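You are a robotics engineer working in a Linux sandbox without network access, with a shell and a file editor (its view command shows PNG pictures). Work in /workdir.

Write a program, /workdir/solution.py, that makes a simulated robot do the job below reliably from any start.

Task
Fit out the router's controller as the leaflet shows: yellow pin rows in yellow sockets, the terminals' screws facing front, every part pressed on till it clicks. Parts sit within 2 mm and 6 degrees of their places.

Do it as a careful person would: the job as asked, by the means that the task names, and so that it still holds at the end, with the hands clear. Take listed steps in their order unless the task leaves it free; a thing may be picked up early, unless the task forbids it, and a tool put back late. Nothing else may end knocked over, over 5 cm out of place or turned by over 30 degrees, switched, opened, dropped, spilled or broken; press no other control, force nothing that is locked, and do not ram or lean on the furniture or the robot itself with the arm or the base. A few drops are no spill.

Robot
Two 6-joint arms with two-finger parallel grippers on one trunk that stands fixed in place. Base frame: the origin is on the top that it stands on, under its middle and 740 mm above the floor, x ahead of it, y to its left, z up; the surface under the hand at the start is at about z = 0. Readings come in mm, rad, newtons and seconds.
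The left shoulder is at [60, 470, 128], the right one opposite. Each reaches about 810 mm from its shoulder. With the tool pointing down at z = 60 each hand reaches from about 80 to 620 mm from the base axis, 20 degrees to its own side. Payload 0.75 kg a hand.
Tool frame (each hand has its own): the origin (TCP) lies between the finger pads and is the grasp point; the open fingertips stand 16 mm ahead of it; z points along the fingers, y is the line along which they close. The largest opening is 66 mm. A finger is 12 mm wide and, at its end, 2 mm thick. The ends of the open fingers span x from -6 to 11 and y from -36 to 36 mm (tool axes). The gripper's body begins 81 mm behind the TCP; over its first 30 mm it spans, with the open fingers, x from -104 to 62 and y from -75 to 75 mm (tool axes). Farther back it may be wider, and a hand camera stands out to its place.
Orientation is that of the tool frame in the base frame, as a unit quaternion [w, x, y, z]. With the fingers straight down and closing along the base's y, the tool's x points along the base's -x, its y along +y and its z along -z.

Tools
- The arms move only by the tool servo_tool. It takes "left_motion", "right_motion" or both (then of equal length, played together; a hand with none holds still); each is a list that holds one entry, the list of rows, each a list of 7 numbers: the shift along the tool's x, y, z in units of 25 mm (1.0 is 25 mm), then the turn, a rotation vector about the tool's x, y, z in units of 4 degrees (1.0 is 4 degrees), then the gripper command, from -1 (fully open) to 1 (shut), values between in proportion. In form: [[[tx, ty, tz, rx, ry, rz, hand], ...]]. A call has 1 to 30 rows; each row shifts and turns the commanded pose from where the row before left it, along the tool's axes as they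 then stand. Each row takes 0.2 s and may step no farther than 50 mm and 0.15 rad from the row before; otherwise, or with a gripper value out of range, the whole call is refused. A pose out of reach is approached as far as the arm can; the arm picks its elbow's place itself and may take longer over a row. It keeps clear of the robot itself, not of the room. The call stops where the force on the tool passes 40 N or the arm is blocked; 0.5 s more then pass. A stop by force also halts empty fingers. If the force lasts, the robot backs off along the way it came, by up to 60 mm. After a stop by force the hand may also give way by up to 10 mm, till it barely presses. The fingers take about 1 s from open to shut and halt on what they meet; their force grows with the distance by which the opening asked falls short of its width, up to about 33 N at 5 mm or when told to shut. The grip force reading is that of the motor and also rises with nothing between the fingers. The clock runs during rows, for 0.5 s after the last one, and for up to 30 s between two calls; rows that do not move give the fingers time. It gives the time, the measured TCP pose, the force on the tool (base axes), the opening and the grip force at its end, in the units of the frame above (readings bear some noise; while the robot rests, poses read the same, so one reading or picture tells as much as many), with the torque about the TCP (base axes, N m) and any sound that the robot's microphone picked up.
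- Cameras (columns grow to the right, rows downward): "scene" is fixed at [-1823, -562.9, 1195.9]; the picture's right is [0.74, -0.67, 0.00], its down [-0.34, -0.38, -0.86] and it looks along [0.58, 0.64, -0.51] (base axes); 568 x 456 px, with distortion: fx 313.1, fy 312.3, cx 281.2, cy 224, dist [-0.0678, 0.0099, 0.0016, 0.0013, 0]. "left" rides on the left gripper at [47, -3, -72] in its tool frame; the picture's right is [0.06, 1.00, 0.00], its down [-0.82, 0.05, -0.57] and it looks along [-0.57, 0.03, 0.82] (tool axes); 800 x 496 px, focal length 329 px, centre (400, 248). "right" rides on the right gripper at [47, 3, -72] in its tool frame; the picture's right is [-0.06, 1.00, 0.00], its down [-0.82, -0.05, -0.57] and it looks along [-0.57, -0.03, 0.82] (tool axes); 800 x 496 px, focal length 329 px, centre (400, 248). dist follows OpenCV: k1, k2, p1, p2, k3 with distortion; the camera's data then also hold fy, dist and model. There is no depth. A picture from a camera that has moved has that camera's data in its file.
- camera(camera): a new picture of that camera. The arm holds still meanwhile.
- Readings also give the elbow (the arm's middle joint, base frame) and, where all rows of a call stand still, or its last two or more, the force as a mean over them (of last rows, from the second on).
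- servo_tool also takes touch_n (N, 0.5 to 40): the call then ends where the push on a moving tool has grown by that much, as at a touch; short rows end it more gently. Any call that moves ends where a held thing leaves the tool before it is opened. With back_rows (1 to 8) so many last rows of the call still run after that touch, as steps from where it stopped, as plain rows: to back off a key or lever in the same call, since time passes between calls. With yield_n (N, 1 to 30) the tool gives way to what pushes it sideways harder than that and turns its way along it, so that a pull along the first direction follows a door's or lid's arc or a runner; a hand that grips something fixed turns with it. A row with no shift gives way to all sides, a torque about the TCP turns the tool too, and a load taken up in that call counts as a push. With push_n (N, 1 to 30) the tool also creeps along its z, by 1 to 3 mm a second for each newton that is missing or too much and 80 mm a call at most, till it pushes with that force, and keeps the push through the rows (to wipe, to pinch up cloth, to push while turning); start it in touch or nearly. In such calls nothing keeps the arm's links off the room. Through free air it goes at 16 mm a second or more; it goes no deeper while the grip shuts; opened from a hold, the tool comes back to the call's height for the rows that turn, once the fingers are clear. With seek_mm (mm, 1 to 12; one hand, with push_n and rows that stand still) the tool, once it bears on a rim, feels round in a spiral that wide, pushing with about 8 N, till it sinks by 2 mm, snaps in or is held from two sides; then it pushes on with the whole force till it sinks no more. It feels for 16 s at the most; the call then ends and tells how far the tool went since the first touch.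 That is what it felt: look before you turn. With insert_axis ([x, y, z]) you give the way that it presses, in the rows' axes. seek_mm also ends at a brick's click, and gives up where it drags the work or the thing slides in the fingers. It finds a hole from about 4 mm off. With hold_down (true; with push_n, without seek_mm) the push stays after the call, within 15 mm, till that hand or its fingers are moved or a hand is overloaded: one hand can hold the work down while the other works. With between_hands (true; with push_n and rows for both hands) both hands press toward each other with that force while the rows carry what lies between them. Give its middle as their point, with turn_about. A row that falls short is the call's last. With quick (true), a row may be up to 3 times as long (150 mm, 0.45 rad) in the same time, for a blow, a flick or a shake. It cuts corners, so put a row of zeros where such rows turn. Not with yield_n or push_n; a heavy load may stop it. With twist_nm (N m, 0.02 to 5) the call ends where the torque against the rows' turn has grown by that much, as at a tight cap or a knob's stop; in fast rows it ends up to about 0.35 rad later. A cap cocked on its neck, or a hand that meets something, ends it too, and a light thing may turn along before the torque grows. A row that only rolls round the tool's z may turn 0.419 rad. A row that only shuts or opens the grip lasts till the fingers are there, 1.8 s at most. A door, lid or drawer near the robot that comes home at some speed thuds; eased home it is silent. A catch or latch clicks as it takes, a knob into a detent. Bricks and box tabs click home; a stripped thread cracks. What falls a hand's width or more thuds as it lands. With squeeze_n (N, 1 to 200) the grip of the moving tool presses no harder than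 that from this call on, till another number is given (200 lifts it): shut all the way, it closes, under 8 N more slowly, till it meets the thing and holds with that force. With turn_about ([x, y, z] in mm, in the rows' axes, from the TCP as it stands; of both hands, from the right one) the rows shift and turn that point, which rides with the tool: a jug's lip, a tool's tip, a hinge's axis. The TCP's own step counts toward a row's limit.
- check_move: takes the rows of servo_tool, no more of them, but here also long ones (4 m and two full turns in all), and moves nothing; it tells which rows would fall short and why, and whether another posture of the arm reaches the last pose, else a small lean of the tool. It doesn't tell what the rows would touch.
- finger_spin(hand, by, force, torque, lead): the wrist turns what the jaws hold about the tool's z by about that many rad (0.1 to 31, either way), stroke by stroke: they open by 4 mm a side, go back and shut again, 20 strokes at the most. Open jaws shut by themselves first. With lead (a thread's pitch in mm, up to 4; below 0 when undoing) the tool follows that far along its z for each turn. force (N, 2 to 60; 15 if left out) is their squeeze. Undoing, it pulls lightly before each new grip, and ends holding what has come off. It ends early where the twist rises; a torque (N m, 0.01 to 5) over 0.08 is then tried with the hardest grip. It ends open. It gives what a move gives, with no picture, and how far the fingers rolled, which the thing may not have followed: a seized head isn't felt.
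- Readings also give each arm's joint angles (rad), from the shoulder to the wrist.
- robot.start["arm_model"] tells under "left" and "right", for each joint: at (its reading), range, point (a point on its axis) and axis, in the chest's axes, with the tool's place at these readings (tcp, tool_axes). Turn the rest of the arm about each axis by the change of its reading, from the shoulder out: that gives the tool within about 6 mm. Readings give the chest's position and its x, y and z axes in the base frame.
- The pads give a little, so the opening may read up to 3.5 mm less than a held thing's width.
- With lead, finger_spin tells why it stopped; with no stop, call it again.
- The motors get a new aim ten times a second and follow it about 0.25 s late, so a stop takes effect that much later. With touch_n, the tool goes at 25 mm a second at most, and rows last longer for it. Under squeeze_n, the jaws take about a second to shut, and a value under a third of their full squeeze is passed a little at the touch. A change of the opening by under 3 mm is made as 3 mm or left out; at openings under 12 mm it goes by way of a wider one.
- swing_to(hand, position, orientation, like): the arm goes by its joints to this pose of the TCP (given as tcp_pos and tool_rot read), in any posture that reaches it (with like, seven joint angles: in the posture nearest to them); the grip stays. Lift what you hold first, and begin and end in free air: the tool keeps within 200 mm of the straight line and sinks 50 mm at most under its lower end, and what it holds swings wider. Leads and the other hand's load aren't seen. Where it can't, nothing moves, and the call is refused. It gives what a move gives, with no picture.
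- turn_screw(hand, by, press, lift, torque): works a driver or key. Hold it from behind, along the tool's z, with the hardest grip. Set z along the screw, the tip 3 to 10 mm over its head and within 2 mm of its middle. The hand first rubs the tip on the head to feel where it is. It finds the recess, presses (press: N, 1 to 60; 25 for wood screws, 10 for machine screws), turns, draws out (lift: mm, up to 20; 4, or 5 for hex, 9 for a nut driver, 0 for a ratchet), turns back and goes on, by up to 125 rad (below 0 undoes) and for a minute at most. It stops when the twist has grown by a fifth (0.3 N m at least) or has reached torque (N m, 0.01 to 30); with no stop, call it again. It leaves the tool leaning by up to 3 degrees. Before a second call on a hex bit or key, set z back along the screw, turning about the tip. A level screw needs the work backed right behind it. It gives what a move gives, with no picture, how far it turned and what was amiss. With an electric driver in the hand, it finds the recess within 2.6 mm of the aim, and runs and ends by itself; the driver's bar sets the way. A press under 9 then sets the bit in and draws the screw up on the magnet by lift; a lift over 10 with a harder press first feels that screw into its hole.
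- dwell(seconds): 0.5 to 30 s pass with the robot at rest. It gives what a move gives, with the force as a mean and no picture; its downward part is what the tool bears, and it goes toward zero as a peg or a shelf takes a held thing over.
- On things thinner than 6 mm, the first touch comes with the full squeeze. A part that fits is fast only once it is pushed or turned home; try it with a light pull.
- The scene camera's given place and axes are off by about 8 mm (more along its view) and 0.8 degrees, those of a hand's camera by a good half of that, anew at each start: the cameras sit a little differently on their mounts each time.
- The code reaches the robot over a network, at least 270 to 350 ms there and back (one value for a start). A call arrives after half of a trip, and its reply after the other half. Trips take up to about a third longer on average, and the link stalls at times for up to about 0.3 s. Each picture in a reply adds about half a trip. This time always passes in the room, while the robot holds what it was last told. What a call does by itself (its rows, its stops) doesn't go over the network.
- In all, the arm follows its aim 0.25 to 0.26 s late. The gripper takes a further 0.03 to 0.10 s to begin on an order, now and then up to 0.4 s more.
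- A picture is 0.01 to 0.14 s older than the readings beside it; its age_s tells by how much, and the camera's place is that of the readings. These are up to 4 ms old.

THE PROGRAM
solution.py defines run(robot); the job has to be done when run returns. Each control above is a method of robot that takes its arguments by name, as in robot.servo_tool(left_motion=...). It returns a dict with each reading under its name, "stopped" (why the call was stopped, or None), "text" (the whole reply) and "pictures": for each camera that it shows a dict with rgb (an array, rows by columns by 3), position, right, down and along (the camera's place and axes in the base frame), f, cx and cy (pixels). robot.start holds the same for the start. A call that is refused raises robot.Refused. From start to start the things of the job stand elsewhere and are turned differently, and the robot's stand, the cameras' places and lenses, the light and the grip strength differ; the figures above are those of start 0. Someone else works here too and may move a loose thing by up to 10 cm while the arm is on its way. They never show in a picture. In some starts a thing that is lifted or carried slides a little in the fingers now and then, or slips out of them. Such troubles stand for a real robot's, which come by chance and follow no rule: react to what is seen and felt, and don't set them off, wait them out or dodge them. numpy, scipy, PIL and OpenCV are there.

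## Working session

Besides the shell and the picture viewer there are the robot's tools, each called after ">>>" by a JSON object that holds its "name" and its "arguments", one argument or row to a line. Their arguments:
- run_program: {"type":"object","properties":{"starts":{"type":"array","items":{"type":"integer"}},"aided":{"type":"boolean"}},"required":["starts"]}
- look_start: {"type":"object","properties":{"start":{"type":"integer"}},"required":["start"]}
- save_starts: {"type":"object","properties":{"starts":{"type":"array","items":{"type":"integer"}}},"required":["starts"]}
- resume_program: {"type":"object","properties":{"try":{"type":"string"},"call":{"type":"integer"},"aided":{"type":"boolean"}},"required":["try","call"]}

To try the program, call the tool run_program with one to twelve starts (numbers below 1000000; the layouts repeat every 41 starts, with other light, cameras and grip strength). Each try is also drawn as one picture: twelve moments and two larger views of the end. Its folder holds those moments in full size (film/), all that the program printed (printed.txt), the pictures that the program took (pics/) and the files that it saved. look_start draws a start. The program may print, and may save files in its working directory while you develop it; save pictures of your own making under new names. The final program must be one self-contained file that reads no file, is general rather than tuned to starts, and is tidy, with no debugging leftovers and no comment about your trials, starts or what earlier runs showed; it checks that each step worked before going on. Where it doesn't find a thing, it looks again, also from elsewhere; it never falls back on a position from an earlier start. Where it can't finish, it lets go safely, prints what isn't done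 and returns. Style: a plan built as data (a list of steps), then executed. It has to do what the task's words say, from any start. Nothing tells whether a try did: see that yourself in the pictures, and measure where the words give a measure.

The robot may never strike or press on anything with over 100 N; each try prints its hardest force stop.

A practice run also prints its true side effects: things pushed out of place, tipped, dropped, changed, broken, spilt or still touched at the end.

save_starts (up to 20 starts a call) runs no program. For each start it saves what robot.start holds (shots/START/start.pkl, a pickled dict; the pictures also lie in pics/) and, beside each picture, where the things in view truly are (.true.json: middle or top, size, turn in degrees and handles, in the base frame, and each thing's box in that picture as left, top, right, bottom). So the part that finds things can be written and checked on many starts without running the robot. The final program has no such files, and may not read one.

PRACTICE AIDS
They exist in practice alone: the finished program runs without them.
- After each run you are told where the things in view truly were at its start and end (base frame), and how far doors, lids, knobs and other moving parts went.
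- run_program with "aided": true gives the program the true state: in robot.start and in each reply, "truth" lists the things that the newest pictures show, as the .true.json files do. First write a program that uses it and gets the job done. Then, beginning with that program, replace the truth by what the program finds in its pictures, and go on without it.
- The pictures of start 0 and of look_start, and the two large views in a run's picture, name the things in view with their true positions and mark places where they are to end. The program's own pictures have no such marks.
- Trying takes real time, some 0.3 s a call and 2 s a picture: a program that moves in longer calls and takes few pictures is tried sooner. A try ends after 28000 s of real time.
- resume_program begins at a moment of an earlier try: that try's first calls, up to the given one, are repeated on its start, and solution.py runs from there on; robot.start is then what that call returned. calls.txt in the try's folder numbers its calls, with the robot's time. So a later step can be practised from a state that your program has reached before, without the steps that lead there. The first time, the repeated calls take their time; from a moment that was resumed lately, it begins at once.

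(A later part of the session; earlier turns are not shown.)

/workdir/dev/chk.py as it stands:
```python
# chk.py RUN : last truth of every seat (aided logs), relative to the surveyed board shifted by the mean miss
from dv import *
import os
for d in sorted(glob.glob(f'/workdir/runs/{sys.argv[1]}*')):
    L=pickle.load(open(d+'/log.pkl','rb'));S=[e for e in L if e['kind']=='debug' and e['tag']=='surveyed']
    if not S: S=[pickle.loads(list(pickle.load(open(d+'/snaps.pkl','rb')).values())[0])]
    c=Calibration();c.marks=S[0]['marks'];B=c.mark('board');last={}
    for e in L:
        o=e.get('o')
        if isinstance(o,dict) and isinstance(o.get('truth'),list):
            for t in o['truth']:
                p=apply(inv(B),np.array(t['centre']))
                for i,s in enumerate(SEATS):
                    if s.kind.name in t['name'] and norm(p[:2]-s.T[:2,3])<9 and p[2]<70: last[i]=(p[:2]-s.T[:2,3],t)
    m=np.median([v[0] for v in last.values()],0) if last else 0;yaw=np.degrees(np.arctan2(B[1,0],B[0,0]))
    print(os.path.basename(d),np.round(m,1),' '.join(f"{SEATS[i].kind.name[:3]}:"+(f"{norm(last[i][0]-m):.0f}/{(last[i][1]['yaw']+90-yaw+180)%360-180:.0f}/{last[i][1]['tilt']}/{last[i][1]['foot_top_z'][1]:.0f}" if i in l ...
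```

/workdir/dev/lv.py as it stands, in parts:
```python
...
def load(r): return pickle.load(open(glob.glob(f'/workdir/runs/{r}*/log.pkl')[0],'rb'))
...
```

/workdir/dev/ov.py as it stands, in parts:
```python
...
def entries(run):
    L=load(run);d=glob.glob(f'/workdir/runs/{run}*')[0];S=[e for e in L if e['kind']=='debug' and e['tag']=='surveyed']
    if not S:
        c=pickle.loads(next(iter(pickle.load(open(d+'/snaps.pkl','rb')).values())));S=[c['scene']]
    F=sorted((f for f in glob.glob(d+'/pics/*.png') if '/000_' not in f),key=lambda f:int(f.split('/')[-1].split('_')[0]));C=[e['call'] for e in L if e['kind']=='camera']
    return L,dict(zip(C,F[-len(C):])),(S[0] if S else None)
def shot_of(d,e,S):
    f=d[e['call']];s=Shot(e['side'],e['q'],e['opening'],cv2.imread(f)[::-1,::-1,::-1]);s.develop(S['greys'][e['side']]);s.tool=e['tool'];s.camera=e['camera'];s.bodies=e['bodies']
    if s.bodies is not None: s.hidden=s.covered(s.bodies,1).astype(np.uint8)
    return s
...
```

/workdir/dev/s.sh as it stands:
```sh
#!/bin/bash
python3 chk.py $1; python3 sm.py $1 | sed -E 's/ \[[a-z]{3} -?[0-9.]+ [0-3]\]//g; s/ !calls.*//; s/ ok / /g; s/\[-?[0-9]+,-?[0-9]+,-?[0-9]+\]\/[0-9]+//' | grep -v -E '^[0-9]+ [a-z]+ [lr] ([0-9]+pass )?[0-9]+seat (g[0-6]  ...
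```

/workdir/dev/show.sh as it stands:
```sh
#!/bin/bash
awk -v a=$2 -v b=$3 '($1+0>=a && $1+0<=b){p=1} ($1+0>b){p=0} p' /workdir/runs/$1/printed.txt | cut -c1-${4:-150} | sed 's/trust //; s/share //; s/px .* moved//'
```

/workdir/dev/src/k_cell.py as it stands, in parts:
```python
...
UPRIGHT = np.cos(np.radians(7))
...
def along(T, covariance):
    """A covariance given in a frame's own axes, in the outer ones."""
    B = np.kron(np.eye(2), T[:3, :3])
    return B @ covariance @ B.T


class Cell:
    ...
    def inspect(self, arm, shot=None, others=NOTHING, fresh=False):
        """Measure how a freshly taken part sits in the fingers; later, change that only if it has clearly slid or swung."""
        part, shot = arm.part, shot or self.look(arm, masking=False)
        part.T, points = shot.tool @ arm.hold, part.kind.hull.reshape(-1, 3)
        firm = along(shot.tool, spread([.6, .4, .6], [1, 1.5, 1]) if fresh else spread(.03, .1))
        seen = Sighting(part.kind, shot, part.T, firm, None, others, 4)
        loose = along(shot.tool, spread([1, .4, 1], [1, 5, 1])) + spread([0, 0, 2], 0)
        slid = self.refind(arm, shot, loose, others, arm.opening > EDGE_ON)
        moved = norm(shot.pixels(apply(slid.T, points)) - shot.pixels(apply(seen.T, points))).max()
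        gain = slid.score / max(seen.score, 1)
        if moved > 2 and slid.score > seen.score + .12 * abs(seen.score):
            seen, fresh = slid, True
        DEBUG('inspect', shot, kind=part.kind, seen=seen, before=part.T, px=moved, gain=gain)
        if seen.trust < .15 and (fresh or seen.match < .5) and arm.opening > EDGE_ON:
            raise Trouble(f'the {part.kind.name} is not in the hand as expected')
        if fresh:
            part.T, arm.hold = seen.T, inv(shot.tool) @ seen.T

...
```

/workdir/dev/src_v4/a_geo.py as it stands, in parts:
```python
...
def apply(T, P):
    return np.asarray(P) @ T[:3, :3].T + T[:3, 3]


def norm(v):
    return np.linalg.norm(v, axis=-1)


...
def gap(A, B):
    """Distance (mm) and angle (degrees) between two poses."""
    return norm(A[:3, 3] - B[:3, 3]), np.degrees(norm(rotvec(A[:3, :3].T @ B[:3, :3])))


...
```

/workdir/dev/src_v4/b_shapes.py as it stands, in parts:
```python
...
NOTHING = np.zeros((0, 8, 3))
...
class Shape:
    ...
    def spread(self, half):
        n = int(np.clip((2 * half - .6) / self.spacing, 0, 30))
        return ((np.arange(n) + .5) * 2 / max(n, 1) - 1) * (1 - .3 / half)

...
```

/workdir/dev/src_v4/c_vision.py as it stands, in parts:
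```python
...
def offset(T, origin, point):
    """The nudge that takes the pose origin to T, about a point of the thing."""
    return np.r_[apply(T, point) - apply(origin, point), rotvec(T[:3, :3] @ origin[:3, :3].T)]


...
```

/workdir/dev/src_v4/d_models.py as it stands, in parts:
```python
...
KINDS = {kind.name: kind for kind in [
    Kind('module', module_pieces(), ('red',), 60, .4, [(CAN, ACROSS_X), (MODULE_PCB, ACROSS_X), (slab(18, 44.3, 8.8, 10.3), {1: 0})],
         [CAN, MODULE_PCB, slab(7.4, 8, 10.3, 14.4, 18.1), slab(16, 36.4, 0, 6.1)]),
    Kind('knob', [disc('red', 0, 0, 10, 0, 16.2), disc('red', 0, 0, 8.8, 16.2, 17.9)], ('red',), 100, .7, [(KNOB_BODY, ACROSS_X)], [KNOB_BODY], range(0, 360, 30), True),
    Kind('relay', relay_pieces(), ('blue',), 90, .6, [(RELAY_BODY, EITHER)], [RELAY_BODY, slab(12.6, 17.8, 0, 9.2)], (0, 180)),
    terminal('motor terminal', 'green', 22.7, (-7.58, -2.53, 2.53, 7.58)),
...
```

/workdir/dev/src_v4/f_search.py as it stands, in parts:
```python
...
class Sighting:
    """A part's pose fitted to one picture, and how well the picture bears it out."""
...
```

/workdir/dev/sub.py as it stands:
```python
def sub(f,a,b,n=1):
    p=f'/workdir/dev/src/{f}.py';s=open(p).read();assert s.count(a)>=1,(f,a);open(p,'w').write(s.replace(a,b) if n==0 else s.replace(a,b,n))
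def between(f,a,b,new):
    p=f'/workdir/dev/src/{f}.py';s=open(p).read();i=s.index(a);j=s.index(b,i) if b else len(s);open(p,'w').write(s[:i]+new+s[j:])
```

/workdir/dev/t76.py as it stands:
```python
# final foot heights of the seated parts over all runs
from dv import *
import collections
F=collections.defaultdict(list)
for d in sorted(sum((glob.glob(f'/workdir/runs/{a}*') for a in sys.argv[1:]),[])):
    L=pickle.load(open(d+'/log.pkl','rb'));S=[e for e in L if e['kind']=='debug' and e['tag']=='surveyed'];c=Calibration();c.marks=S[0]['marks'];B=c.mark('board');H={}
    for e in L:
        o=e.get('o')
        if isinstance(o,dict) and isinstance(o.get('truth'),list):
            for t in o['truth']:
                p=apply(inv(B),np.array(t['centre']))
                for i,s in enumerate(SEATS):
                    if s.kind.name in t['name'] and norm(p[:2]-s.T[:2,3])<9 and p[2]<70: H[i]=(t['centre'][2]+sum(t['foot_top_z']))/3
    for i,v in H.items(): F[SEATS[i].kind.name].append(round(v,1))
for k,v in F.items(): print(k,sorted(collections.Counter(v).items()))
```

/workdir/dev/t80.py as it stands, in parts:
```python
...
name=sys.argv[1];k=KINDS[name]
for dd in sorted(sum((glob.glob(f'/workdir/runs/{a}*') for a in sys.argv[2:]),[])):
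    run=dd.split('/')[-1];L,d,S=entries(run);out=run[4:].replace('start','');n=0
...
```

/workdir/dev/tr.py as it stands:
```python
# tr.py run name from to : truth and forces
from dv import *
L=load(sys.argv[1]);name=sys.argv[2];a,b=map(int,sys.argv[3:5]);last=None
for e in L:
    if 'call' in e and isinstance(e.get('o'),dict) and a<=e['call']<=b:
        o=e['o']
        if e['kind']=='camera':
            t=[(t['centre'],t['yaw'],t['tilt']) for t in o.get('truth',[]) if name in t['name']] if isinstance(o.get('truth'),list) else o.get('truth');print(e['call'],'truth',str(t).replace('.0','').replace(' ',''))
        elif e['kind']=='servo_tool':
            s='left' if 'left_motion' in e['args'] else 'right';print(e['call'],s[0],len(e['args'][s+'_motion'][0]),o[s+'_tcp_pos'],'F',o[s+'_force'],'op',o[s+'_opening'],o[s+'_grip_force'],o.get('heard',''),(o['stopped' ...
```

```bash
cd /workdir/dev; export OMP_NUM_THREADS=1 OPENBLAS_NUM_THREADS=1; ./s.sh 034 | cut -c1-700; python3 t76.py 034
```

```text
034_start52 [ 2.1 -1.2] dri:1/1/0/34 dri:0/2/1/34 dri:1/1/0/34 mod:1/1/2/29 rel:1/-179/1/36 fus:0/4/0/31 mot:1/2/0/33 mot:1/2/0/33 mot:0/2/0/33 pow:1/2/0/33 cov:0/1/0/57 fan:0/2/0/74 kno:1/127/0/64
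034_start53 [-3.2 -2.9] dri:0/1/0/34 dri:0/-0/0/35 dri:0/1/2/35 mod:1/1/0/28 rel:0/-179/1/36 fus:0/-0/0/31 mot:0/-0/0/33 mot:0/-0/0/33 mot:0/1/0/33 pow:0/1/0/33 cov:0/-0/0/57 fan:0/-90/1/74 kno:0/-10/0/64
034_start55 [ 3.  -0.1] dri:0/1/0/34 dri:0/1/0/34 dri:0/1/0/34 mod:1/1/1/28 rel:0/1/1/36 fus:1/3/1/31 mot:0/-0/0/33 mot:0/1/0/33 mot:0/1/0/33 pow:0/1/0/33 cov:0/-0/0/57 fan:0/-179/1/74 kno:0/116/0/64
034_start56 [ 1.8 -0.4] dri:0/0/1/35 dri:0/0/0/34 dri:0/1/0/34 mod:1/0/2/29 rel:0/2/2/36 fus:1/-179/1/31 mot:0/1/0/33 mot:0/1/0/33 mot:0/2/0/33 pow:0/1/0/33 cov:0/0/0/57 fan:0/-180/1/74 kno:0/-163/0/64
034_start84 [ 6.  -0.2] dri:0/1/0/34 dri:0/0/0/34 dri:0/0/1/34 mod:1/0/1/28 rel:0/-180/1/36 fus:1/-179/1/31 mot:1/0/0/33 mot:0/1/0/33 mot:0/1/0/33 pow:0/1/0/33 cov:0/0/0/57 fan:0/91/1/74 kno:0/-109/0/64
034_start88 [-6.8 -0.6] dri:0/1/0/35 dri:0/1/0/34 dri:0/1/1/34 mod:1/1/1/28 rel:0/1/1/36 fus:1/-1/1/31 mot:0/1/0/33 mot:0/0/0/33 mot:0/0/0/33 pow:0/0/0/33 cov:0/0/0/57 fan:0/0/2/75 kno:0/95/0/64
== 034_start52;28 driver l 36pass !driver is not as expected. 44pass 60seat g5 F19 ;422 power r 432seat g3 F19  [mod 1.2 4]
== 034_start53;451 cover r !right arm was held up. !The cover has slipped out of fingers.
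== 034_start55;124 driver l 133pass !driver is not in hand as expected. 138pass 156seat g4 F13 ;179 fuse l 188put;194 module r !grip on module is not right.;417 motor l 425seat !motor terminal has slid in fingers. 522put;530 motor r !motor terminal is not as expected. !motor terminal is not where it was.;567 power l 576pass 590seat g3 F16  [pow 1.2 4]
== 034_start56;!driver is not where it was.;34 relay l 43put;210 relay l 220pass !relay is not in hand as expected. !While backing off, relay is not in hand as expected. 236seat g3 F16 
== 034_start84;470 cover r 479seat !right arm was held up. !The cover has slipped out of fingers.
== 034_start88;170 module l 179seat g4 F16  [mod 2.6 4];202 relay l 210pass 226seat !relay is not in hand as expected. 236seat !relay is not in hand as expected. 249put;
driver [(23.0, 14), (23.3, 1), (23.7, 2), (24.0, 1)]
module [(20.0, 4), (20.3, 1), (20.7, 1)]
relay [(24.0, 6)]
fuse [(21.3, 5), (21.7, 1)]
motor terminal [(22.0, 18)]
power terminal [(22.0, 6)]
cover [(49.7, 6)]
fan [(59.3, 4), (59.7, 1), (60.0, 1)]
knob [(55.0, 6)]
```

```bash
cd /workdir/dev; export OMP_NUM_THREADS=1 OPENBLAS_NUM_THREADS=1; ./show.sh 034_start53 451 470 | cut -c1-130; python3 tr.py 034_start53 cover 455 464 | cut -c1-200;  python3 tr.py 034_start84 cover 476 484 | cut -c1-200; ./show.sh 034_start55 417 530 | grep -v -E "pressed|board|close_in" | cut -c1-110 | head -70
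```

```text
451 examine cover 0.95 1.00 moved [-0.8, -0.7, -0.4, 0.0, 0.0, -0.1]
451 PICK cover side right cost 0.31 at [179.0, -265.0, 6.0] tilt 0.0 width 46.6 opening 60.6 lean 0.0
453 close_in cover 0.62 0.38 moved [-0.4, -0.4, -0.5, 0.1, -0.0, 0.0]
455 close_in cover 0.53 0.32 moved [0.2, -0.1, 0.0, 0.0, -0.0, 0.0]
457 gripped opening 46.2 width 46.6 miss [0.12, -0.02, 0.7]
Backing off: the right arm was held up.
The cover has slipped out of the fingers.
463 examine cover 0.93 1.00 moved [-0.3, -0.2, -1.8, -0.2, -0.1, -0.8]
463 PICK cover side right cost 0.31 at [180.0, -265.0, 6.0] tilt 0.0 width 46.6 opening 60.6 lean 0.0
466 close_in cover 0.59 0.37 moved [-0.0, 0.5, -0.4, 0.0, -0.1, -0.0]
468 close_in cover 0.55 0.31 moved [0.1, 0.4, -0.1, 0.0, -0.0, -0.0]
470 gripped opening 46.2 width 46.6 miss [-0.43, 0.42, 0.96]
455 truth [([175,-267,8],27,0)]
456 r 8 [179.9, -269.9, 20.8] F [-0.7, 0.7, -3.2] op 61.0 0.2  
457 r 1 [179.7, -269.9, 21.0] F [-0.2, -0.7, 0.2] op 46.2 32.4  
458 r 10 [179.9, -269.1, 58.9] F [-0.4, -0.8, -1.6] op 0.0 22.5  stopped in row 6 (right hand): the held thing left the tool; the commanded pose is now the
459 r 1 [179.9, -269.1, 58.9] F [-0.3, -1.1, -0.4] op 0.0 23.4  
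460 r 1 [179.8, -269.2, 59.0] F [-0.8, -1.2, -0.6] op 10.1 0.1  
462 r 9 [102.1, -298.2, 134.9] F [1.2, 2.1, -1.6] op 65.9 0.0  
463 truth [([176,-267,8],27,0)]
464 r 30 [173.6, -273.6, 57.8] F [1.5, 3.3, -1.0] op 61.0 0.0  
476 r 8 [215.8, -281.6, 22.3] F [-0.3, -0.6, -2.4] op 60.9 0.0  
477 r 1 [215.9, -281.4, 22.5] F [0.0, -0.9, -0.2] op 46.2 32.5  
478 r 10 [216.3, -281.5, 60.7] F [2.2, 3.0, 0.0] op 46.2 32.9  
479 truth [([224,-287,46],7,0)]
480 r 17 [271.7, -317.0, 155.5] F [-0.3, 0.0, -0.5] op 0.0 24.4  stopped in row 6 (right hand): the held thing left the tool; the commanded pose is now the
481 r 1 [271.7, -316.9, 155.5] F [-0.4, -0.8, -0.6] op 0.0 24.4  
482 r 1 [271.7, -316.9, 155.5] F [0.6, -0.6, 0.1] op 9.9 0.1  
484 r 10 [311.8, -384.6, 138.1] F [0.1, 0.3, -2.6] op 66.0 0.1  
417 examine motor terminal 0.94 1.00 moved [0.3, -0.8, 0.7, -75.7, -46.7, 2.0]
417 facing facing 1.67
417 PICK motor terminal side left cost 0.43 at [341.0, 125.0, 23.0] tilt 0.0 width 22.7 opening 36.7 lean 15.0
423 gripped opening 22.0 width 22.7 miss [-0.84, -0.06, -0.91]
425 inspect motor terminal 0.87 0.85  [-0.7, 0.0, -0.1, 0.1, -6.8, -0.2]
425 SEAT motor terminal side left cost 1.34 y -20.0 opening 37.0 tool [-7.9, 0.1, 26.2, 176.7, -0.4, 33.9]
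428 inspect motor terminal 0.82 0.85  [-0.0, -0.0, 0.0, -0.0, 0.0, 0.0]
428 gauge miss [1.89, 0.5, 25.03] worst 1.98 tilt 0.13
430 inspect motor terminal 0.85 0.85  [-0.0, -0.0, 0.0, -0.0, 0.0, -0.0]
430 gauge miss [-0.5, 0.48, 16.06] worst 0.7 tilt 0.03
433 inspect motor terminal 0.84 0.85  [-0.0, -0.0, -0.0, -0.0, 0.0, 0.0]
433 gauge miss [-1.1, -0.4, 7.57] worst 1.21 tilt 0.11
436 inspect motor terminal 0.86 0.85  [0.0, -0.0, 0.0, -0.0, -0.0, 0.0]
436 gauge miss [0.2, -0.55, 8.33] worst 0.62 tilt 0.16
443 inspect motor terminal 0.80 0.85  [-0.0, -0.0, -0.0, -0.0, 0.0, -0.0]
443 gauge miss [-0.24, -1.2, 8.04] worst 1.32 tilt 0.55
446 inspect motor terminal 0.80 0.85  [-0.0, 0.0, -0.0, 0.0, 0.0, -0.0]
447 witness motor terminal 0.19 0.42 moved [-0.2, -0.1, -3.5, 0.2, 1.9, 0.2]
447 gauge miss [0.2, 1.05, 14.7] worst 1.08 tilt 0.03
450 inspect motor terminal 0.79 0.85  [-0.0, 0.0, -0.0, 0.0, 0.0, -0.0]
451 witness motor terminal 0.32 0.55 moved [-1.0, -0.1, -7.2, 0.3, 3.2, -0.3]
451 gauge miss [-1.43, 0.23, 0.83] worst 1.55 tilt 0.58
458 inspect motor terminal 0.79 0.86  [2.2, -0.1, -4.8, 0.1, 1.3, -0.5]
459 witness motor terminal 0.33 0.59 moved [-0.2, -0.1, -6.2, 0.4, 3.0, 0.4]
459 gauge miss [-2.26, 1.23, 0.55] worst 2.66 tilt 0.92
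461 inspect motor terminal 0.82 0.87  [2.3, -0.1, -5.4, -0.3, 2.8, 0.1]
462 witness motor terminal 0.15 0.32 moved [0.3, 0.0, 1.7, -0.1, -2.1, 0.4]
462 gauge miss [0.98, 2.86, 22.49] worst 3.05 tilt 0.68
465 inspect motor terminal 0.80 0.87  [0.0, -0.0, 0.0, -0.0, -0.0, 0.0]
466 witness motor terminal 0.30 0.59 moved [-0.4, -0.1, -5.6, 0.4, 5.6, -0.0]
466 gauge miss [-1.33, 1.62, 0.28] worst 2.14 tilt 1.15
469 inspect motor terminal 0.79 0.86  [2.4, -0.1, -5.7, -0.3, 3.2, -0.0]
470 witness motor terminal 0.28 0.46 moved [0.8, -0.2, -2.9, 0.2, 4.9, 0.6]
470 gauge miss [0.26, 1.02, 7.95] worst 1.17 tilt 0.32
478 inspect motor terminal 0.82 0.86  [0.9, -0.1, -3.0, -0.6, 5.0, 0.6]
479 witness motor terminal 0.28 0.60 moved [0.2, -0.1, -6.9, 0.2, 5.4, 0.1]
479 gauge miss [-1.62, 2.55, 0.01] worst 3.22 tilt 0.55
481 inspect motor terminal 0.79 0.86  [2.6, -0.1, -6.2, -0.2, 3.4, -0.2]
482 witness motor terminal 0.07 0.27 moved [0.0, 0.0, 2.3, 0.0, 1.6, -0.0]
482 gauge miss [-0.39, -0.18, 21.11] worst 0.49 tilt 0.68
485 inspect motor terminal 0.81 0.86  [-0.0, -0.0, -0.0, -0.0, 0.0, 0.0]
486 witness motor terminal 0.22 0.60 moved [-0.1, -0.1, -6.9, 0.3, -0.9, -0.1]
486 gauge miss [0.54, -0.46, 6.19] worst 0.73 tilt 0.02
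489 inspect motor terminal 0.76 0.86  [0.0, -0.0, 0.0, -0.0, -0.0, 0.0]
490 witness motor terminal 0.18 0.51 moved [-0.2, -0.1, -4.8, 0.2, 1.4, -0.4]
490 gauge miss [0.03, -0.87, 6.02] worst 0.88 tilt 0.02
497 inspect motor terminal 0.70 0.86  [0.0, -0.0, 0.0, -0.0, -0.0, -0.0]
498 witness motor terminal 0.20 0.51 moved [-0.2, -0.1, -4.7, 0.2, 1.3, -0.4]
498 gauge miss [-0.71, -0.49, 5.81] worst 0.91 tilt 0.16
500 inspect motor terminal 0.77 0.86  [-0.0, -0.0, -0.0, -0.0, 0.0, 0.0]
501 witness motor terminal 0.10 0.55 moved [-0.0, -0.1, -5.1, 0.2, -1.0, 0.0]
501 gauge miss [1.03, 0.46, 13.92] worst 1.16 tilt 0.05
504 inspect motor terminal 0.77 0.86  [-0.0, -0.0, -0.0, -0.0, 0.0, 0.0]
505 witness motor terminal 0.17 0.54 moved [0.0, -0.1, -5.5, 0.2, -0.1, 0.1]
505 gauge miss [1.58, -0.22, 6.41] worst 1.62 tilt 0.1
508 inspect motor terminal 0.75 0.86  [-0.0, -0.0, -0.0, -0.0, 0.0, 0.0]
509 witness motor terminal 0.20 0.54 moved [-0.1, -0.1, -5.5, 0.2, -0.8, -0.1]
509 gauge miss [1.37, 0.12, 6.36] worst 1.42 tilt 0.09
518 inspect motor terminal 0.84 0.88  [7.2, 0.1, -5.1, -0.4, 47.8, 0.4]
519 witness motor terminal 0.24 0.26 moved [0.1, -0.0, 0.2, 0.5, 0.1, -0.6]
519 gauge miss [6.76, 1.16, 9.8] worst 8.68 tilt 8.27
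Backing off: the motor terminal has slid in the fingers.
522 inspect motor terminal 0.81 0.88  [0.0, 0.0, 0.0, 0.0, -0.0, 0.0]
522 PUT motor terminal side left place [180.1, 30.0, 0.0, 0.0, 0.0, 31.0]
530 examine motor terminal 0.95 1.00 moved [0.5, 0.8, 1.8, -0.3, -0.4, 0.5]
530 facing facing 1.42
530 PICK motor terminal side right cost 0.2 at [181.0, 31.0, 13.0] tilt 0.0 width 12.0 opening 26.0 lean 0.0
```

```bash
cd /workdir/dev; export OMP_NUM_THREADS=1 OPENBLAS_NUM_THREADS=1; cat tr2.py | head -20; python3 tr2.py 034_start55 motor 423 460 | cut -c1-150 | head -50; python3 ov.py 034_start55 c260 425 433 436 443 447 451
```

```text
# tr2.py run name from to : readings, joints and truth at every call
from dv import *
L=load(sys.argv[1]);name=sys.argv[2];a,b=map(int,sys.argv[3:5]);q0=None
for e in L:
    if 'call' in e and isinstance(e.get('o'),dict) and a<=e['call']<=b and e['kind']=='servo_tool':
        o=e['o'];s='left' if 'left_motion' in e['args'] else 'right';p=np.array(o[s+'_tcp_pos']);t=[(t['centre'],t['yaw'],t['tilt']) for t in o.get('truth',[]) if name in t['name'] and norm(t['centre']-p)<50]
        q=np.delete(o[s+'_joint angles'],2)*SIGNS[s];q0=q if q0 is None else q0
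        print(e['call'],s[0],o[s+'_tcp_pos'],'F',o[s+'_force'],'dq',((q-q0)*1000).round().astype(int),str(t).replace('.0','').replace(' ',''),o.get('heard',''),(o['stopped'] or '')[:20])
423 l [332.1, 119.4, 36.5] F [0.2, -1.4, 0.6] dq [0 0 0 0 0 0] [([344,126,21],-57,0)]  
424 l [332.1, 119.3, 74.3] F [0.1, 0.4, 0.1] dq [  0 -54 -51 -14 103  35] [([344,126,59],-57,0)]  
426 l [254.1, -73.2, 107.5] F [-2.3, 8.9, -4.8] dq [-330  356 -845   75  390  369] [([269,-71,94],-90,7)]  
427 l [255.5, -71.6, 59.8] F [2.1, -8.9, 0.4] dq [-326  375 -725   84  259  315] [([270,-70,46],-90,7)]  
429 l [253.2, -71.3, 50.6] F [-2.3, 9.4, -3.6] dq [-331  377 -693   89  227  297] [([268,-70,37],-90,7)]  
431 l [252.2, -71.5, 44.8] F [-0.2, 2.1, -1.6] dq [-331  379 -677   89  206  292] [([267,-70,31],-90,7)]  
432 l [252.3, -72.2, 42.2] F [-2.3, 2.7, 4.7] dq [-335  382 -674   96  199  287] [([267,-70,29],-90,7)]  
434 l [252.7, -72.6, 45.6] F [2.2, -14.0, 0.4] dq [-333  382 -686   94  212  288] [([268,-70,32],-90,7)]  
435 l [253.6, -72.4, 42.8] F [1.1, -7.1, 8.3] dq [-333  382 -676   98  198  288] [([268,-71,30],-90,7)]  
437 l [253.4, -72.4, 42.6] F [0.2, -4.3, 10.4] dq [-335  380 -670  107  194  283] [([268,-71,30],-90,8)]  
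438 l [253.1, -72.3, 42.4] F [1.5, -11.1, 11.4] dq [-338  377 -662  115  187  278] [([268,-71,30],-91,8)]  
439 l [253.0, -72.1, 42.5] F [-1.7, 1.7, 6.8] dq [-338  375 -656  119  184  278] [([268,-71,30],-91,8)]  
440 l [252.9, -72.0, 42.4] F [-0.6, 0.9, 7.3] dq [-340  375 -656  121  182  278] [([268,-71,30],-91,9)]  
441 l [252.5, -72.0, 42.0] F [0.9, -6.5, 8.6] dq [-342  373 -651  126  178  273] [([268,-71,29],-91,10)]  
442 l [252.5, -72.6, 42.4] F [2.3, -12.4, 1.0] dq [-342  373 -651  126  177  271] [([268,-71,30],-91,10)]  
444 r [249.7, -205.0, 86.9] F [-0.3, 0.9, -1.5] dq [ 1712  -665   867   787  -579 -2913] []  
445 l [253.4, -70.8, 49.3] F [2.3, -9.7, 0.2] dq [-331  375 -686   93  220  294] [([269,-69,36],-90,8)]  
448 l [253.9, -71.3, 45.7] F [-0.5, 2.2, -1.4] dq [-330  379 -681   93  208  295] [([269,-70,33],-90,8)]  
449 l [253.6, -71.4, 42.7] F [-0.3, -5.4, 8.7] dq [-331  379 -670   98  196  288] [([268,-70,30],-90,8)]  
452 l [253.4, -71.4, 42.6] F [-0.6, 2.5, 6.9] dq [-333  379 -667  103  194  287] [([268,-70,30],-90,9)]  
453 l [253.0, -70.9, 42.2] F [-2.1, 7.6, 3.5] dq [-335  377 -663  105  194  287] [([268,-69,29],-90,9)]  
454 l [253.0, -70.8, 42.2] F [-4.2, 16.4, 2.8] dq [-335  375 -662  103  192  288] [([268,-69,29],-90,9)]  
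455 l [252.9, -70.9, 42.1] F [0.5, -5.8, 10.4] dq [-335  375 -662  105  192  287] [([268,-69,29],-90,9)]  
456 l [252.7, -70.9, 42.0] F [0.1, -0.6, 6.4] dq [-337  375 -658  107  189  281] [([268,-69,29],-90,10)]  
457 l [252.7, -70.5, 43.1] F [-1.8, 10.0, -2.3] dq [-337  375 -660  108  194  280] [([268,-69,30],-90,10)]  
460 l [253.1, -68.3, 58.0] F [-1.7, 9.9, -2.2] dq [-358  337 -623  185  187  241] [([270,-67,47],-90,14)]  
```

View /tmp/v/o.png

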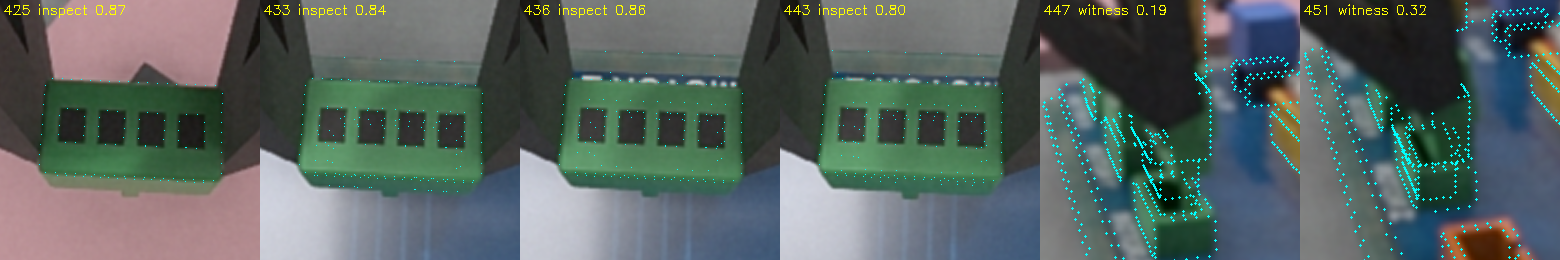

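```bash
cd /workdir/dev; export OMP_NUM_THREADS=1 OPENBLAS_NUM_THREADS=1; cat > t84.py <<'EOF'
# accepted slides vs truth
from dv import *
tag=sys.argv[1]
for dd in sorted(sum((glob.glob(f'/workdir/runs/{a}*') for a in sys.argv[2:]),[])):
    run=dd.split('/')[-1];L=load(run);truth={e['call']:e['o'].get('truth') for e in L if e['kind']=='camera'};prev=None
    for e in L:
        if e['kind']!='debug': continue
        if e['tag']==tag and (gap(e['T'],e['before'])[1]>3 or norm(apply(e['T'],KINDS[e['name']].shape.middle)-apply(e['before'],KINDS[e['name']].shape.middle))>2.5):
            k=KINDS[e['name']];c=apply(e['T'],k.shape.middle);t=[t for t in truth[e['call']] or [] if e['name'] in t['name'] and norm(t['centre']-c)<25]
            tl=lambda T:np.degrees(np.arccos(np.clip(T[2,2],-1,1)))
            x=offset(e['T'],e['before'],k.shape.middle);F=e['tool'][:3,:3]
            print(run[1:].replace('start',''),e['call'],e['name'][:3],prev,f"tr {e['trust']:.2f} gain {e.get('gain',0):.2f} d {norm(x[:3]):.1f} rot {gap(e['T'],e['before'])[1]:.0f} tilt {tl(e['before']):.0f}->{tl(e['T']):.0f} true",t[0]['tilt'] if t else '?')
        if e['tag'] not in('follow','board'): prev=e['tag']
EOF
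python3 t84.py inspect 026 027 029 034 | cut -c1-100
```

```text
26_14 179 fus gripped tr 0.89 gain 1.02 d 1.2 rot 4 tilt 87->90 true 91
26_14 283 fus PASS tr 0.87 gain 1.42 d 1.1 rot 6 tilt 22->17 true 20
26_14 380 mot SEAT tr 0.84 gain 1.46 d 3.0 rot 0 tilt 0->0 true 0
26_16 247 rel gauge tr 0.40 gain 1.17 d 0.4 rot 4 tilt 1->4 true 3
26_16 250 rel gauge tr 0.59 gain 1.22 d 0.5 rot 3 tilt 1->3 true 2
26_16 277 fus PASS tr 0.77 gain 1.36 d 1.3 rot 5 tilt 22->27 true 22
26_16 391 mot PASS tr 0.85 gain 1.45 d 2.1 rot 5 tilt 30->34 true 32
26_17 58 dri SEAT tr 0.79 gain 2.15 d 3.4 rot 1 tilt 0->1 true 2
26_17 114 dri gripped tr 0.75 gain 1.48 d 2.9 rot 1 tilt 68->67 true 67
26_17 552 fan gripped tr 0.89 gain 2.02 d 7.8 rot 0 tilt 0->0 true 1
26_17 584 kno SEAT tr 0.62 gain 1.60 d 3.1 rot 1 tilt 0->2 true 1
26_19 144 dri SEAT tr 0.82 gain 1.96 d 2.5 rot 0 tilt 0->0 true 0
27_41 285 fus PASS tr 0.88 gain 1.58 d 2.6 rot 2 tilt 27->28 true 25
27_41 430 mot PASS tr 0.82 gain 1.22 d 2.3 rot 3 tilt 22->19 true 21
27_44 206 mod pressed tr 0.60 gain 1.31 d 2.2 rot 6 tilt 0->5 true 7
27_46 187 dri gripped tr 0.75 gain 1.38 d 2.8 rot 2 tilt 66->66 true 67
27_54 237 rel pressed tr 0.43 gain 1.21 d 3.1 rot 2 tilt 0->1 true 28
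27_54 240 rel gauge tr 0.90 gain 1.53 d 3.7 rot 28 tilt 0->28 true 26
27_54 250 rel pressed tr 0.30 gain 1.49 d 4.5 rot 7 tilt 1->7 true 17
27_54 270 rel pressed tr 0.56 gain 1.33 d 1.5 rot 7 tilt 1->7 true 9
27_54 456 mot gauge tr 0.84 gain 1.27 d 2.4 rot 3 tilt 0->3 true 2
27_54 464 mot gauge tr 0.86 gain 1.20 d 2.4 rot 4 tilt 0->4 true 3
27_54 468 mot gauge tr 0.82 gain 1.15 d 0.5 rot 4 tilt 0->4 true 4
29_42 129 dri PASS tr 0.71 gain 1.17 d 1.2 rot 5 tilt 91->90 true 89
29_47 177 dri inspect tr 0.31 gain 495.39 d 1.4 rot 15 tilt 1->15 true 11
29_47 390 fus gripped tr 0.68 gain 1.04 d 0.6 rot 3 tilt 89->86 true 87
34_52 279 fus PASS tr 0.80 gain 1.14 d 0.6 rot 6 tilt 22->28 true 23
34_53 248 fus gripped tr 0.80 gain 1.01 d 0.1 rot 3 tilt 88->85 true 87
34_55 425 mot gripped tr 0.87 gain 1.00 d 0.7 rot 7 tilt 0->7 true 0
34_55 458 mot pressed tr 0.79 gain 1.52 d 5.2 rot 1 tilt 2->1 true 10
34_55 461 mot gauge tr 0.82 gain 1.48 d 5.9 rot 3 tilt 0->3 true 14
34_55 469 mot gauge tr 0.79 gain 1.38 d 6.1 rot 3 tilt 1->4 true 17
34_55 478 mot pressed tr 0.82 gain 2.07 d 3.1 rot 5 tilt 1->4 true 17
34_55 481 mot gauge tr 0.79 gain 1.32 d 6.7 rot 3 tilt 0->4 true 19
34_55 518 mot pressed tr 0.84 gain 3.43 d 8.8 rot 48 tilt 1->48 true 48
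34_84 103 dri SEAT tr 0.78 gain 1.78 d 2.8 rot 0 tilt 0->0 true 0
34_84 416 pow PASS tr 0.84 gain 1.13 d 1.0 rot 3 tilt 45->48 true 45
```

```bash
cd /workdir/dev; export OMP_NUM_THREADS=1 OPENBLAS_NUM_THREADS=1; cat > t85.py <<'EOF'
# fresh inspects: error of the up axis / yaw before and after, vs truth
from dv import *
import collections
R=collections.defaultdict(list)
for dd in sorted(sum((glob.glob(f'/workdir/runs/{a}*') for a in sys.argv[1:]),[])):
    run=dd.split('/')[-1];L=load(run);truth={e['call']:e['o'].get('truth') for e in L if e['kind']=='camera'};prev=None
    for e in L:
        if e['kind']!='debug': continue
        if e['tag'] in('PICK','PASS'): how=e['tag']
        if e['tag']=='inspect' and prev=='gripped':
            k=KINDS[e['name']];c=apply(e['T'],k.shape.middle);t=[t for t in truth[e['call']] or [] if e['name'] in t['name'] and norm(t['centre']-c)<25]
            tl=lambda T:np.degrees(np.arccos(np.clip(T[2,2],-1,1)))
            if t: R[e['name'],how].append((tl(e['before'])-t[0]['tilt'],tl(e['T'])-t[0]['tilt'],gap(e['T'],e['before'])[1]))
        if e['tag'] not in('follow','board'): prev=e['tag']
for k,v in sorted(R.items()):
    v=np.abs(v);print(k,len(v),'rms',np.sqrt((v**2).mean(0)),'max',v.max(0))
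EOF
python3 t85.py 026 027 029 034; sed -n 1,93p src/f_search.py
```

```text
('cover', 'PICK') 27 rms [0.34 0.35 0.3 ] max [0.75 0.69 0.51]
('driver', 'PASS') 73 rms [1.13 1.   0.64] max [5.46 5.17 1.69]
('driver', 'PICK') 73 rms [1.83 1.66 1.07] max [6.59 6.7  2.85]
('fan', 'PICK') 23 rms [0.42 0.73 0.59] max [0.89 1.77 1.73]
('fuse', 'PASS') 26 rms [0.97 0.84 0.99] max [1.91 1.89 2.37]
('fuse', 'PICK') 27 rms [1.5  1.33 1.44] max [4.31 2.24 3.54]
('knob', 'PICK') 23 rms [0.36 0.9  0.92] max [0.8  2.19 2.28]
('module', 'PICK') 24 rms [0.56 1.42 1.46] max [1.71 3.11 2.99]
('motor terminal', 'PASS') 18 rms [0.89 0.75 0.97] max [1.99 1.54 1.6 ]
('motor terminal', 'PICK') 70 rms [0.68 1.14 1.15] max [2.26 6.76 6.79]
('power terminal', 'PASS') 18 rms [0.95 0.6  1.4 ] max [1.94 1.25 2.34]
('power terminal', 'PICK') 27 rms [1.39 1.24 0.96] max [3.92 3.12 2.09]
('relay', 'PASS') 24 rms [0.71 0.72 0.96] max [1.67 1.6  2.11]
('relay', 'PICK') 29 rms [0.92 1.02 0.96] max [2.01 2.31 2.77]


def sweep(shape, shot, centre, turns, span, cells, keep):
    """Try the shape's colours in each of the given turns around a point: the best few distinct poses."""
    eye = shot.camera[:3, 3]
    far, z = norm(centre - eye), unit(centre - eye)
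    x = unit(np.cross(shot.camera[:3, 1], z))
    axes = np.array([x, np.cross(z, x), z])
    pitch = shape.radius / cells
    extra = int(span / pitch) + 1

    def rays(n):
        g = np.arange(-n, n + 1) * pitch / far
        return np.dstack([*np.meshgrid(g, g), np.ones((2 * n + 1, 2 * n + 1))]) @ axes

    at = shot.pixels(eye + far * cv2.resize(rays(cells + extra), None, fx=2, fy=2))
    index, materials = colour_index(sample(shot.image, at)), np.unique(shape.material[:-1])
    seen = in_frame(at, 0) * (1 - sample(shot.hidden, at, cv2.INTER_NEAREST)) * sample(shot.plain, at)
    maps = np.array([cv2.resize(MERIT[m][index] * seen, None, fx=.5, fy=.5, interpolation=cv2.INTER_AREA)
                     for m in materials])
    windows = np.lib.stride_tricks.sliding_window_view(maps, (2 * cells + 1,) * 2, axis=(1, 2))
    windows = windows.transpose(1, 2, 0, 3, 4).reshape((2 * extra + 1) ** 2, -1)
    lines = rays(cells).reshape(-1, 3)
    labels = np.array([shape.material[shape.cast(shape.middle - far * z @ R, lines @ R)[1]] for R in turns])
    scores = (labels[:, None] == materials[:, None]).reshape(len(turns), -1).astype(np.float32) @ windows.T
    found = []
    for i in np.argsort(-scores.max(1)):
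        if len(found) < keep and all(np.trace(turns[i].T @ T[:3, :3]) < 2.9 for T in found):
            down, across = np.array(divmod(scores[i].argmax(), 2 * extra + 1)) - extra
            found.append(pose(turns[i], centre + (across * axes[0] + down * axes[1]) * pitch - turns[i] @ shape.middle))
    return found


def painted(shape, T, shot, pixels):
    """The material that the shape shows at these pixels, -1 beside it."""
    view = inv(T) @ shot.camera
    return shape.material[shape.cast(view[:3, 3], sight_lines(pixels) @ view[:3, :3].T)[1]]


def patch(shape, T, shot):
    """Pixels around the shape, the colour of each (-1 where it is out of sight) and the area that each stands for."""
    at = np.clip(shot.pixels(apply(T, shape.points)), -400, 1200)
    low, high = at.min(0).astype(int), at.max(0).astype(int) + 2
    stride = 1 + int((high - low).max() / 110)
    pixels = np.mgrid[low[0]:high[0]:stride, low[1]:high[1]:stride].reshape(2, -1).T
    u, v = np.clip(pixels, 0, [WIDTH - 1, HEIGHT - 1]).T
    return pixels, np.where(in_frame(pixels, 0) & (shot.hidden[v, u] == 0), shot.index[v, u], -1), stride ** 2


def agreement(shape, T, shot):
    """How well the picture's colours bear the pose out, the area in view (pixels), and its share of the whole."""
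    pixels, colours, area = patch(shape, T, shot)
    material = painted(shape, T, shot, pixels)
    on = (material >= 0) & (colours >= 0)
    weights = area * shot.plain[pixels[on, 1], pixels[on, 0]]
    return MERIT[material[on], colours[on]] @ weights, weights.sum(), on.sum() / max((material >= 0).sum(), 1)


def resting_turns(sides, yaw_step):
    """Orientations with a face (sides 1), an edge (2) or a corner (3) downward."""
    turns = []
    for down in np.array(list(np.ndindex(3, 3, 3))) - 1.:
        if np.abs(down).sum() in sides:
            across = unit(np.cross(down, [.3, .5, .81]))
            lying = np.array([across, np.cross(across, unit(down)), -unit(down)])
            turns += [rz(a) @ lying for a in range(0, 360, yaw_step)]
    return np.array(turns)


FLAT, LEANING = resting_turns((1,), 10), resting_turns((2, 3), 15)
STANDING = np.array([rz(a) for a in range(0, 360, 5)])
NEARBY = np.array([rot(np.radians(7) * (np.array(d) - 2)) for d in np.ndindex(5, 5, 5)])


def lean(T):
    """The smallest turn that would lay one of the thing's faces level."""
    axis = T[:3, np.abs(T[2, :3]).argmax()]
    swing = np.cross(axis * np.sign(axis[2]), UP)
    return unit(swing) * np.arcsin(min(norm(swing), 1))


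class Sighting:
    """A part's pose fitted to one picture, and how well the picture bears it out."""

    def __init__(self, kind, shot, T, covariance, start=None, others=NOTHING, reach=14):
        shape = kind.shape
        self.distance = norm(apply(T, shape.middle) - shot.camera[:3, 3])
        first = int(np.clip(shape.radius * FOCAL / self.distance / 11, 4, reach))
        self.T, self.covariance, edges = shot.fit(shape, T, covariance, (*range(first, 2, -2), 3, 2, 2, 2), others, start)
        merit, area, self.share = agreement(shape, self.T, shot)
        self.score = merit * (1 + .8 * edges)
        self.match = np.clip(merit / (area + 20) / kind.vivid, 0, 1)
        self.trust = edges * self.match * min(.4 + .75 * self.share, 1)
```

```bash
cd /workdir/dev; export OMP_NUM_THREADS=1 OPENBLAS_NUM_THREADS=1; cat > t86.py <<'EOF'
from ov import *
import collections
R=collections.defaultdict(list)
for dd in sorted(sum((glob.glob(f'/workdir/runs/{a}*') for a in sys.argv[1:]),[])):
    run=dd.split('/')[-1];L,d,S=entries(run);prev=None
    for e in L:
        if e['kind']!='debug': continue
        if e['tag']=='inspect' and prev=='gripped' and e['before'][2,2]>UPRIGHT and e['name']!='cover':
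            k=KINDS[e['name']];s=shot_of(d,e,S);row=[]
            loose=Sighting(k,s,e['before'],along(s.tool,spread([1,.4,1],[1,5,1]))+spread([0,0,2],0))
            for t in (1,.4,.25):
                a=Sighting(k,s,e['before'],along(s.tool,spread([.6,.4,.6],[t,1.5*t,t])),None,NOTHING,4);row+=[gap(a.T,e['before'])[1],loose.score/a.score]
            R[e['name']].append(row)
            if row[0]>2.5 or row[3]>1.1: print(run,e['call'],e['name'],np.round(row,2))
        if e['tag'] not in('follow','board'): prev=e['tag']
for k,v in R.items(): print(k,len(v),np.mean(v,0),np.max(v,0))
EOF
python3 t86.py 029 034
```

```text
034_start55 425 motor terminal [6.79 1.   0.48 1.06 0.22 1.06]
module 9 [1.35 1.   0.43 1.01 0.2  1.02] [2.25 1.02 0.84 1.05 0.39 1.06]
motor terminal 28 [0.71 1.01 0.29 1.01 0.17 1.01] [6.79 1.02 0.73 1.06 0.38 1.06]
fan 11 [0.44 1.02 0.34 1.   0.28 1.  ] [0.94 1.18 0.71 1.01 0.62 1.01]
knob 11 [1.02 1.02 0.29 1.02 0.14 1.02] [2.28 1.08 0.58 1.09 0.26 1.1 ]
fuse 1 [0.84 1.   0.27 0.99 0.11 1.02] [0.84 1.   0.27 0.99 0.11 1.02]
driver 1 [0.21 1.   0.09 1.   0.06 1.  ] [0.21 1.   0.09 1.   0.06 1.  ]
relay 2 [0.84 1.   0.43 1.01 0.2  1.03] [1.39 1.   0.72 1.03 0.33 1.07]
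power terminal 3 [0.85 0.99 0.44 1.   0.24 1.  ] [1.25 1.   0.56 1.01 0.36 1.02]
```

```bash
cd /workdir/dev; export OMP_NUM_THREADS=1 OPENBLAS_NUM_THREADS=1; cat > ed_tmp.py <<'EOF'
from sub import *
sub('k_cell','''        firm = along(shot.tool, spread([.6, .4, .6], [1, 1.5, 1]) if fresh else spread(.03, .1))''','''        turn = np.array([1, 1.5, 1]) * (.4 if part.T[2, 2] > UPRIGHT else 1)
        firm = along(shot.tool, spread([.6, .4, .6], turn) if fresh else spread(.03, .1))''')
EOF
python3 ed_tmp.py; python3 t84.py witness 026 027 029 034 | cut -c1-100 | sed 's/gain 0.00//'; cat ../runs/0{26,27,29,34}_*/printed.txt | grep witness | awk '{n=$3; t=($3=="motor"||$3=="power")?$6:$5; c[n]++; s[n]+=t; if(t<.4)l[n]++} END{for(k in c)print k,c[k],s[k]/c[k],l[k]}'
```

```text
26_14 304 fus SEAT tr 0.27  d 2.6 rot 0 tilt 0->0 true 0
26_14 513 cov SEAT tr 0.83  d 3.8 rot 0 tilt 0->0 true 0
26_19 356 mot inspect tr 0.07  d 5.9 rot 2 tilt 0->2 true 0
27_41 312 fus SEAT tr 0.53  d 3.3 rot 1 tilt 1->2 true 1
27_51 315 fus SEAT tr 0.45  d 3.5 rot 1 tilt 1->1 true 1
27_54 251 rel inspect tr 0.28  d 1.2 rot 7 tilt 7->14 true 17
27_54 473 mot inspect tr 0.38  d 0.2 rot 3 tilt 1->3 true 2
29_47 475 fus SEAT tr 0.42  d 3.1 rot 1 tilt 0->1 true 1
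29_47 662 cov SEAT tr 0.60  d 7.0 rot 1 tilt 1->1 true 0
29_48 280 fus SEAT tr 0.21  d 4.8 rot 1 tilt 0->1 true 1
29_48 283 fus gauge tr 0.18  d 2.7 rot 1 tilt 0->1 true 1
34_55 447 mot inspect tr 0.19  d 3.5 rot 2 tilt 0->2 true 8
34_55 451 mot inspect tr 0.32  d 7.3 rot 3 tilt 0->3 true 8
34_55 459 mot inspect tr 0.33  d 6.2 rot 3 tilt 1->4 true 10
34_55 466 mot inspect tr 0.30  d 5.6 rot 6 tilt 0->6 true 11
34_55 470 mot inspect tr 0.28  d 3.0 rot 5 tilt 3->2 true 17
34_55 479 mot inspect tr 0.28  d 6.9 rot 5 tilt 3->2 true 17
34_55 486 mot inspect tr 0.22  d 6.9 rot 1 tilt 0->1 true 15
34_55 490 mot inspect tr 0.18  d 4.8 rot 1 tilt 0->1 true 15
34_55 498 mot inspect tr 0.20  d 4.7 rot 1 tilt 0->1 true 16
34_55 501 mot inspect tr 0.10  d 5.1 rot 1 tilt 0->1 true 15
34_55 505 mot inspect tr 0.17  d 5.5 rot 0 tilt 0->0 true 16
34_55 509 mot inspect tr 0.20  d 5.5 rot 1 tilt 0->1 true 16
34_84 500 cov SEAT tr 0.89  d 4.5 rot 1 tilt 1->0 true 0
relay 5 0.328 3
motor 26 0.305 22
module 4 0.4525 
cover 86 0.792558 
fuse 81 0.388765 40
```

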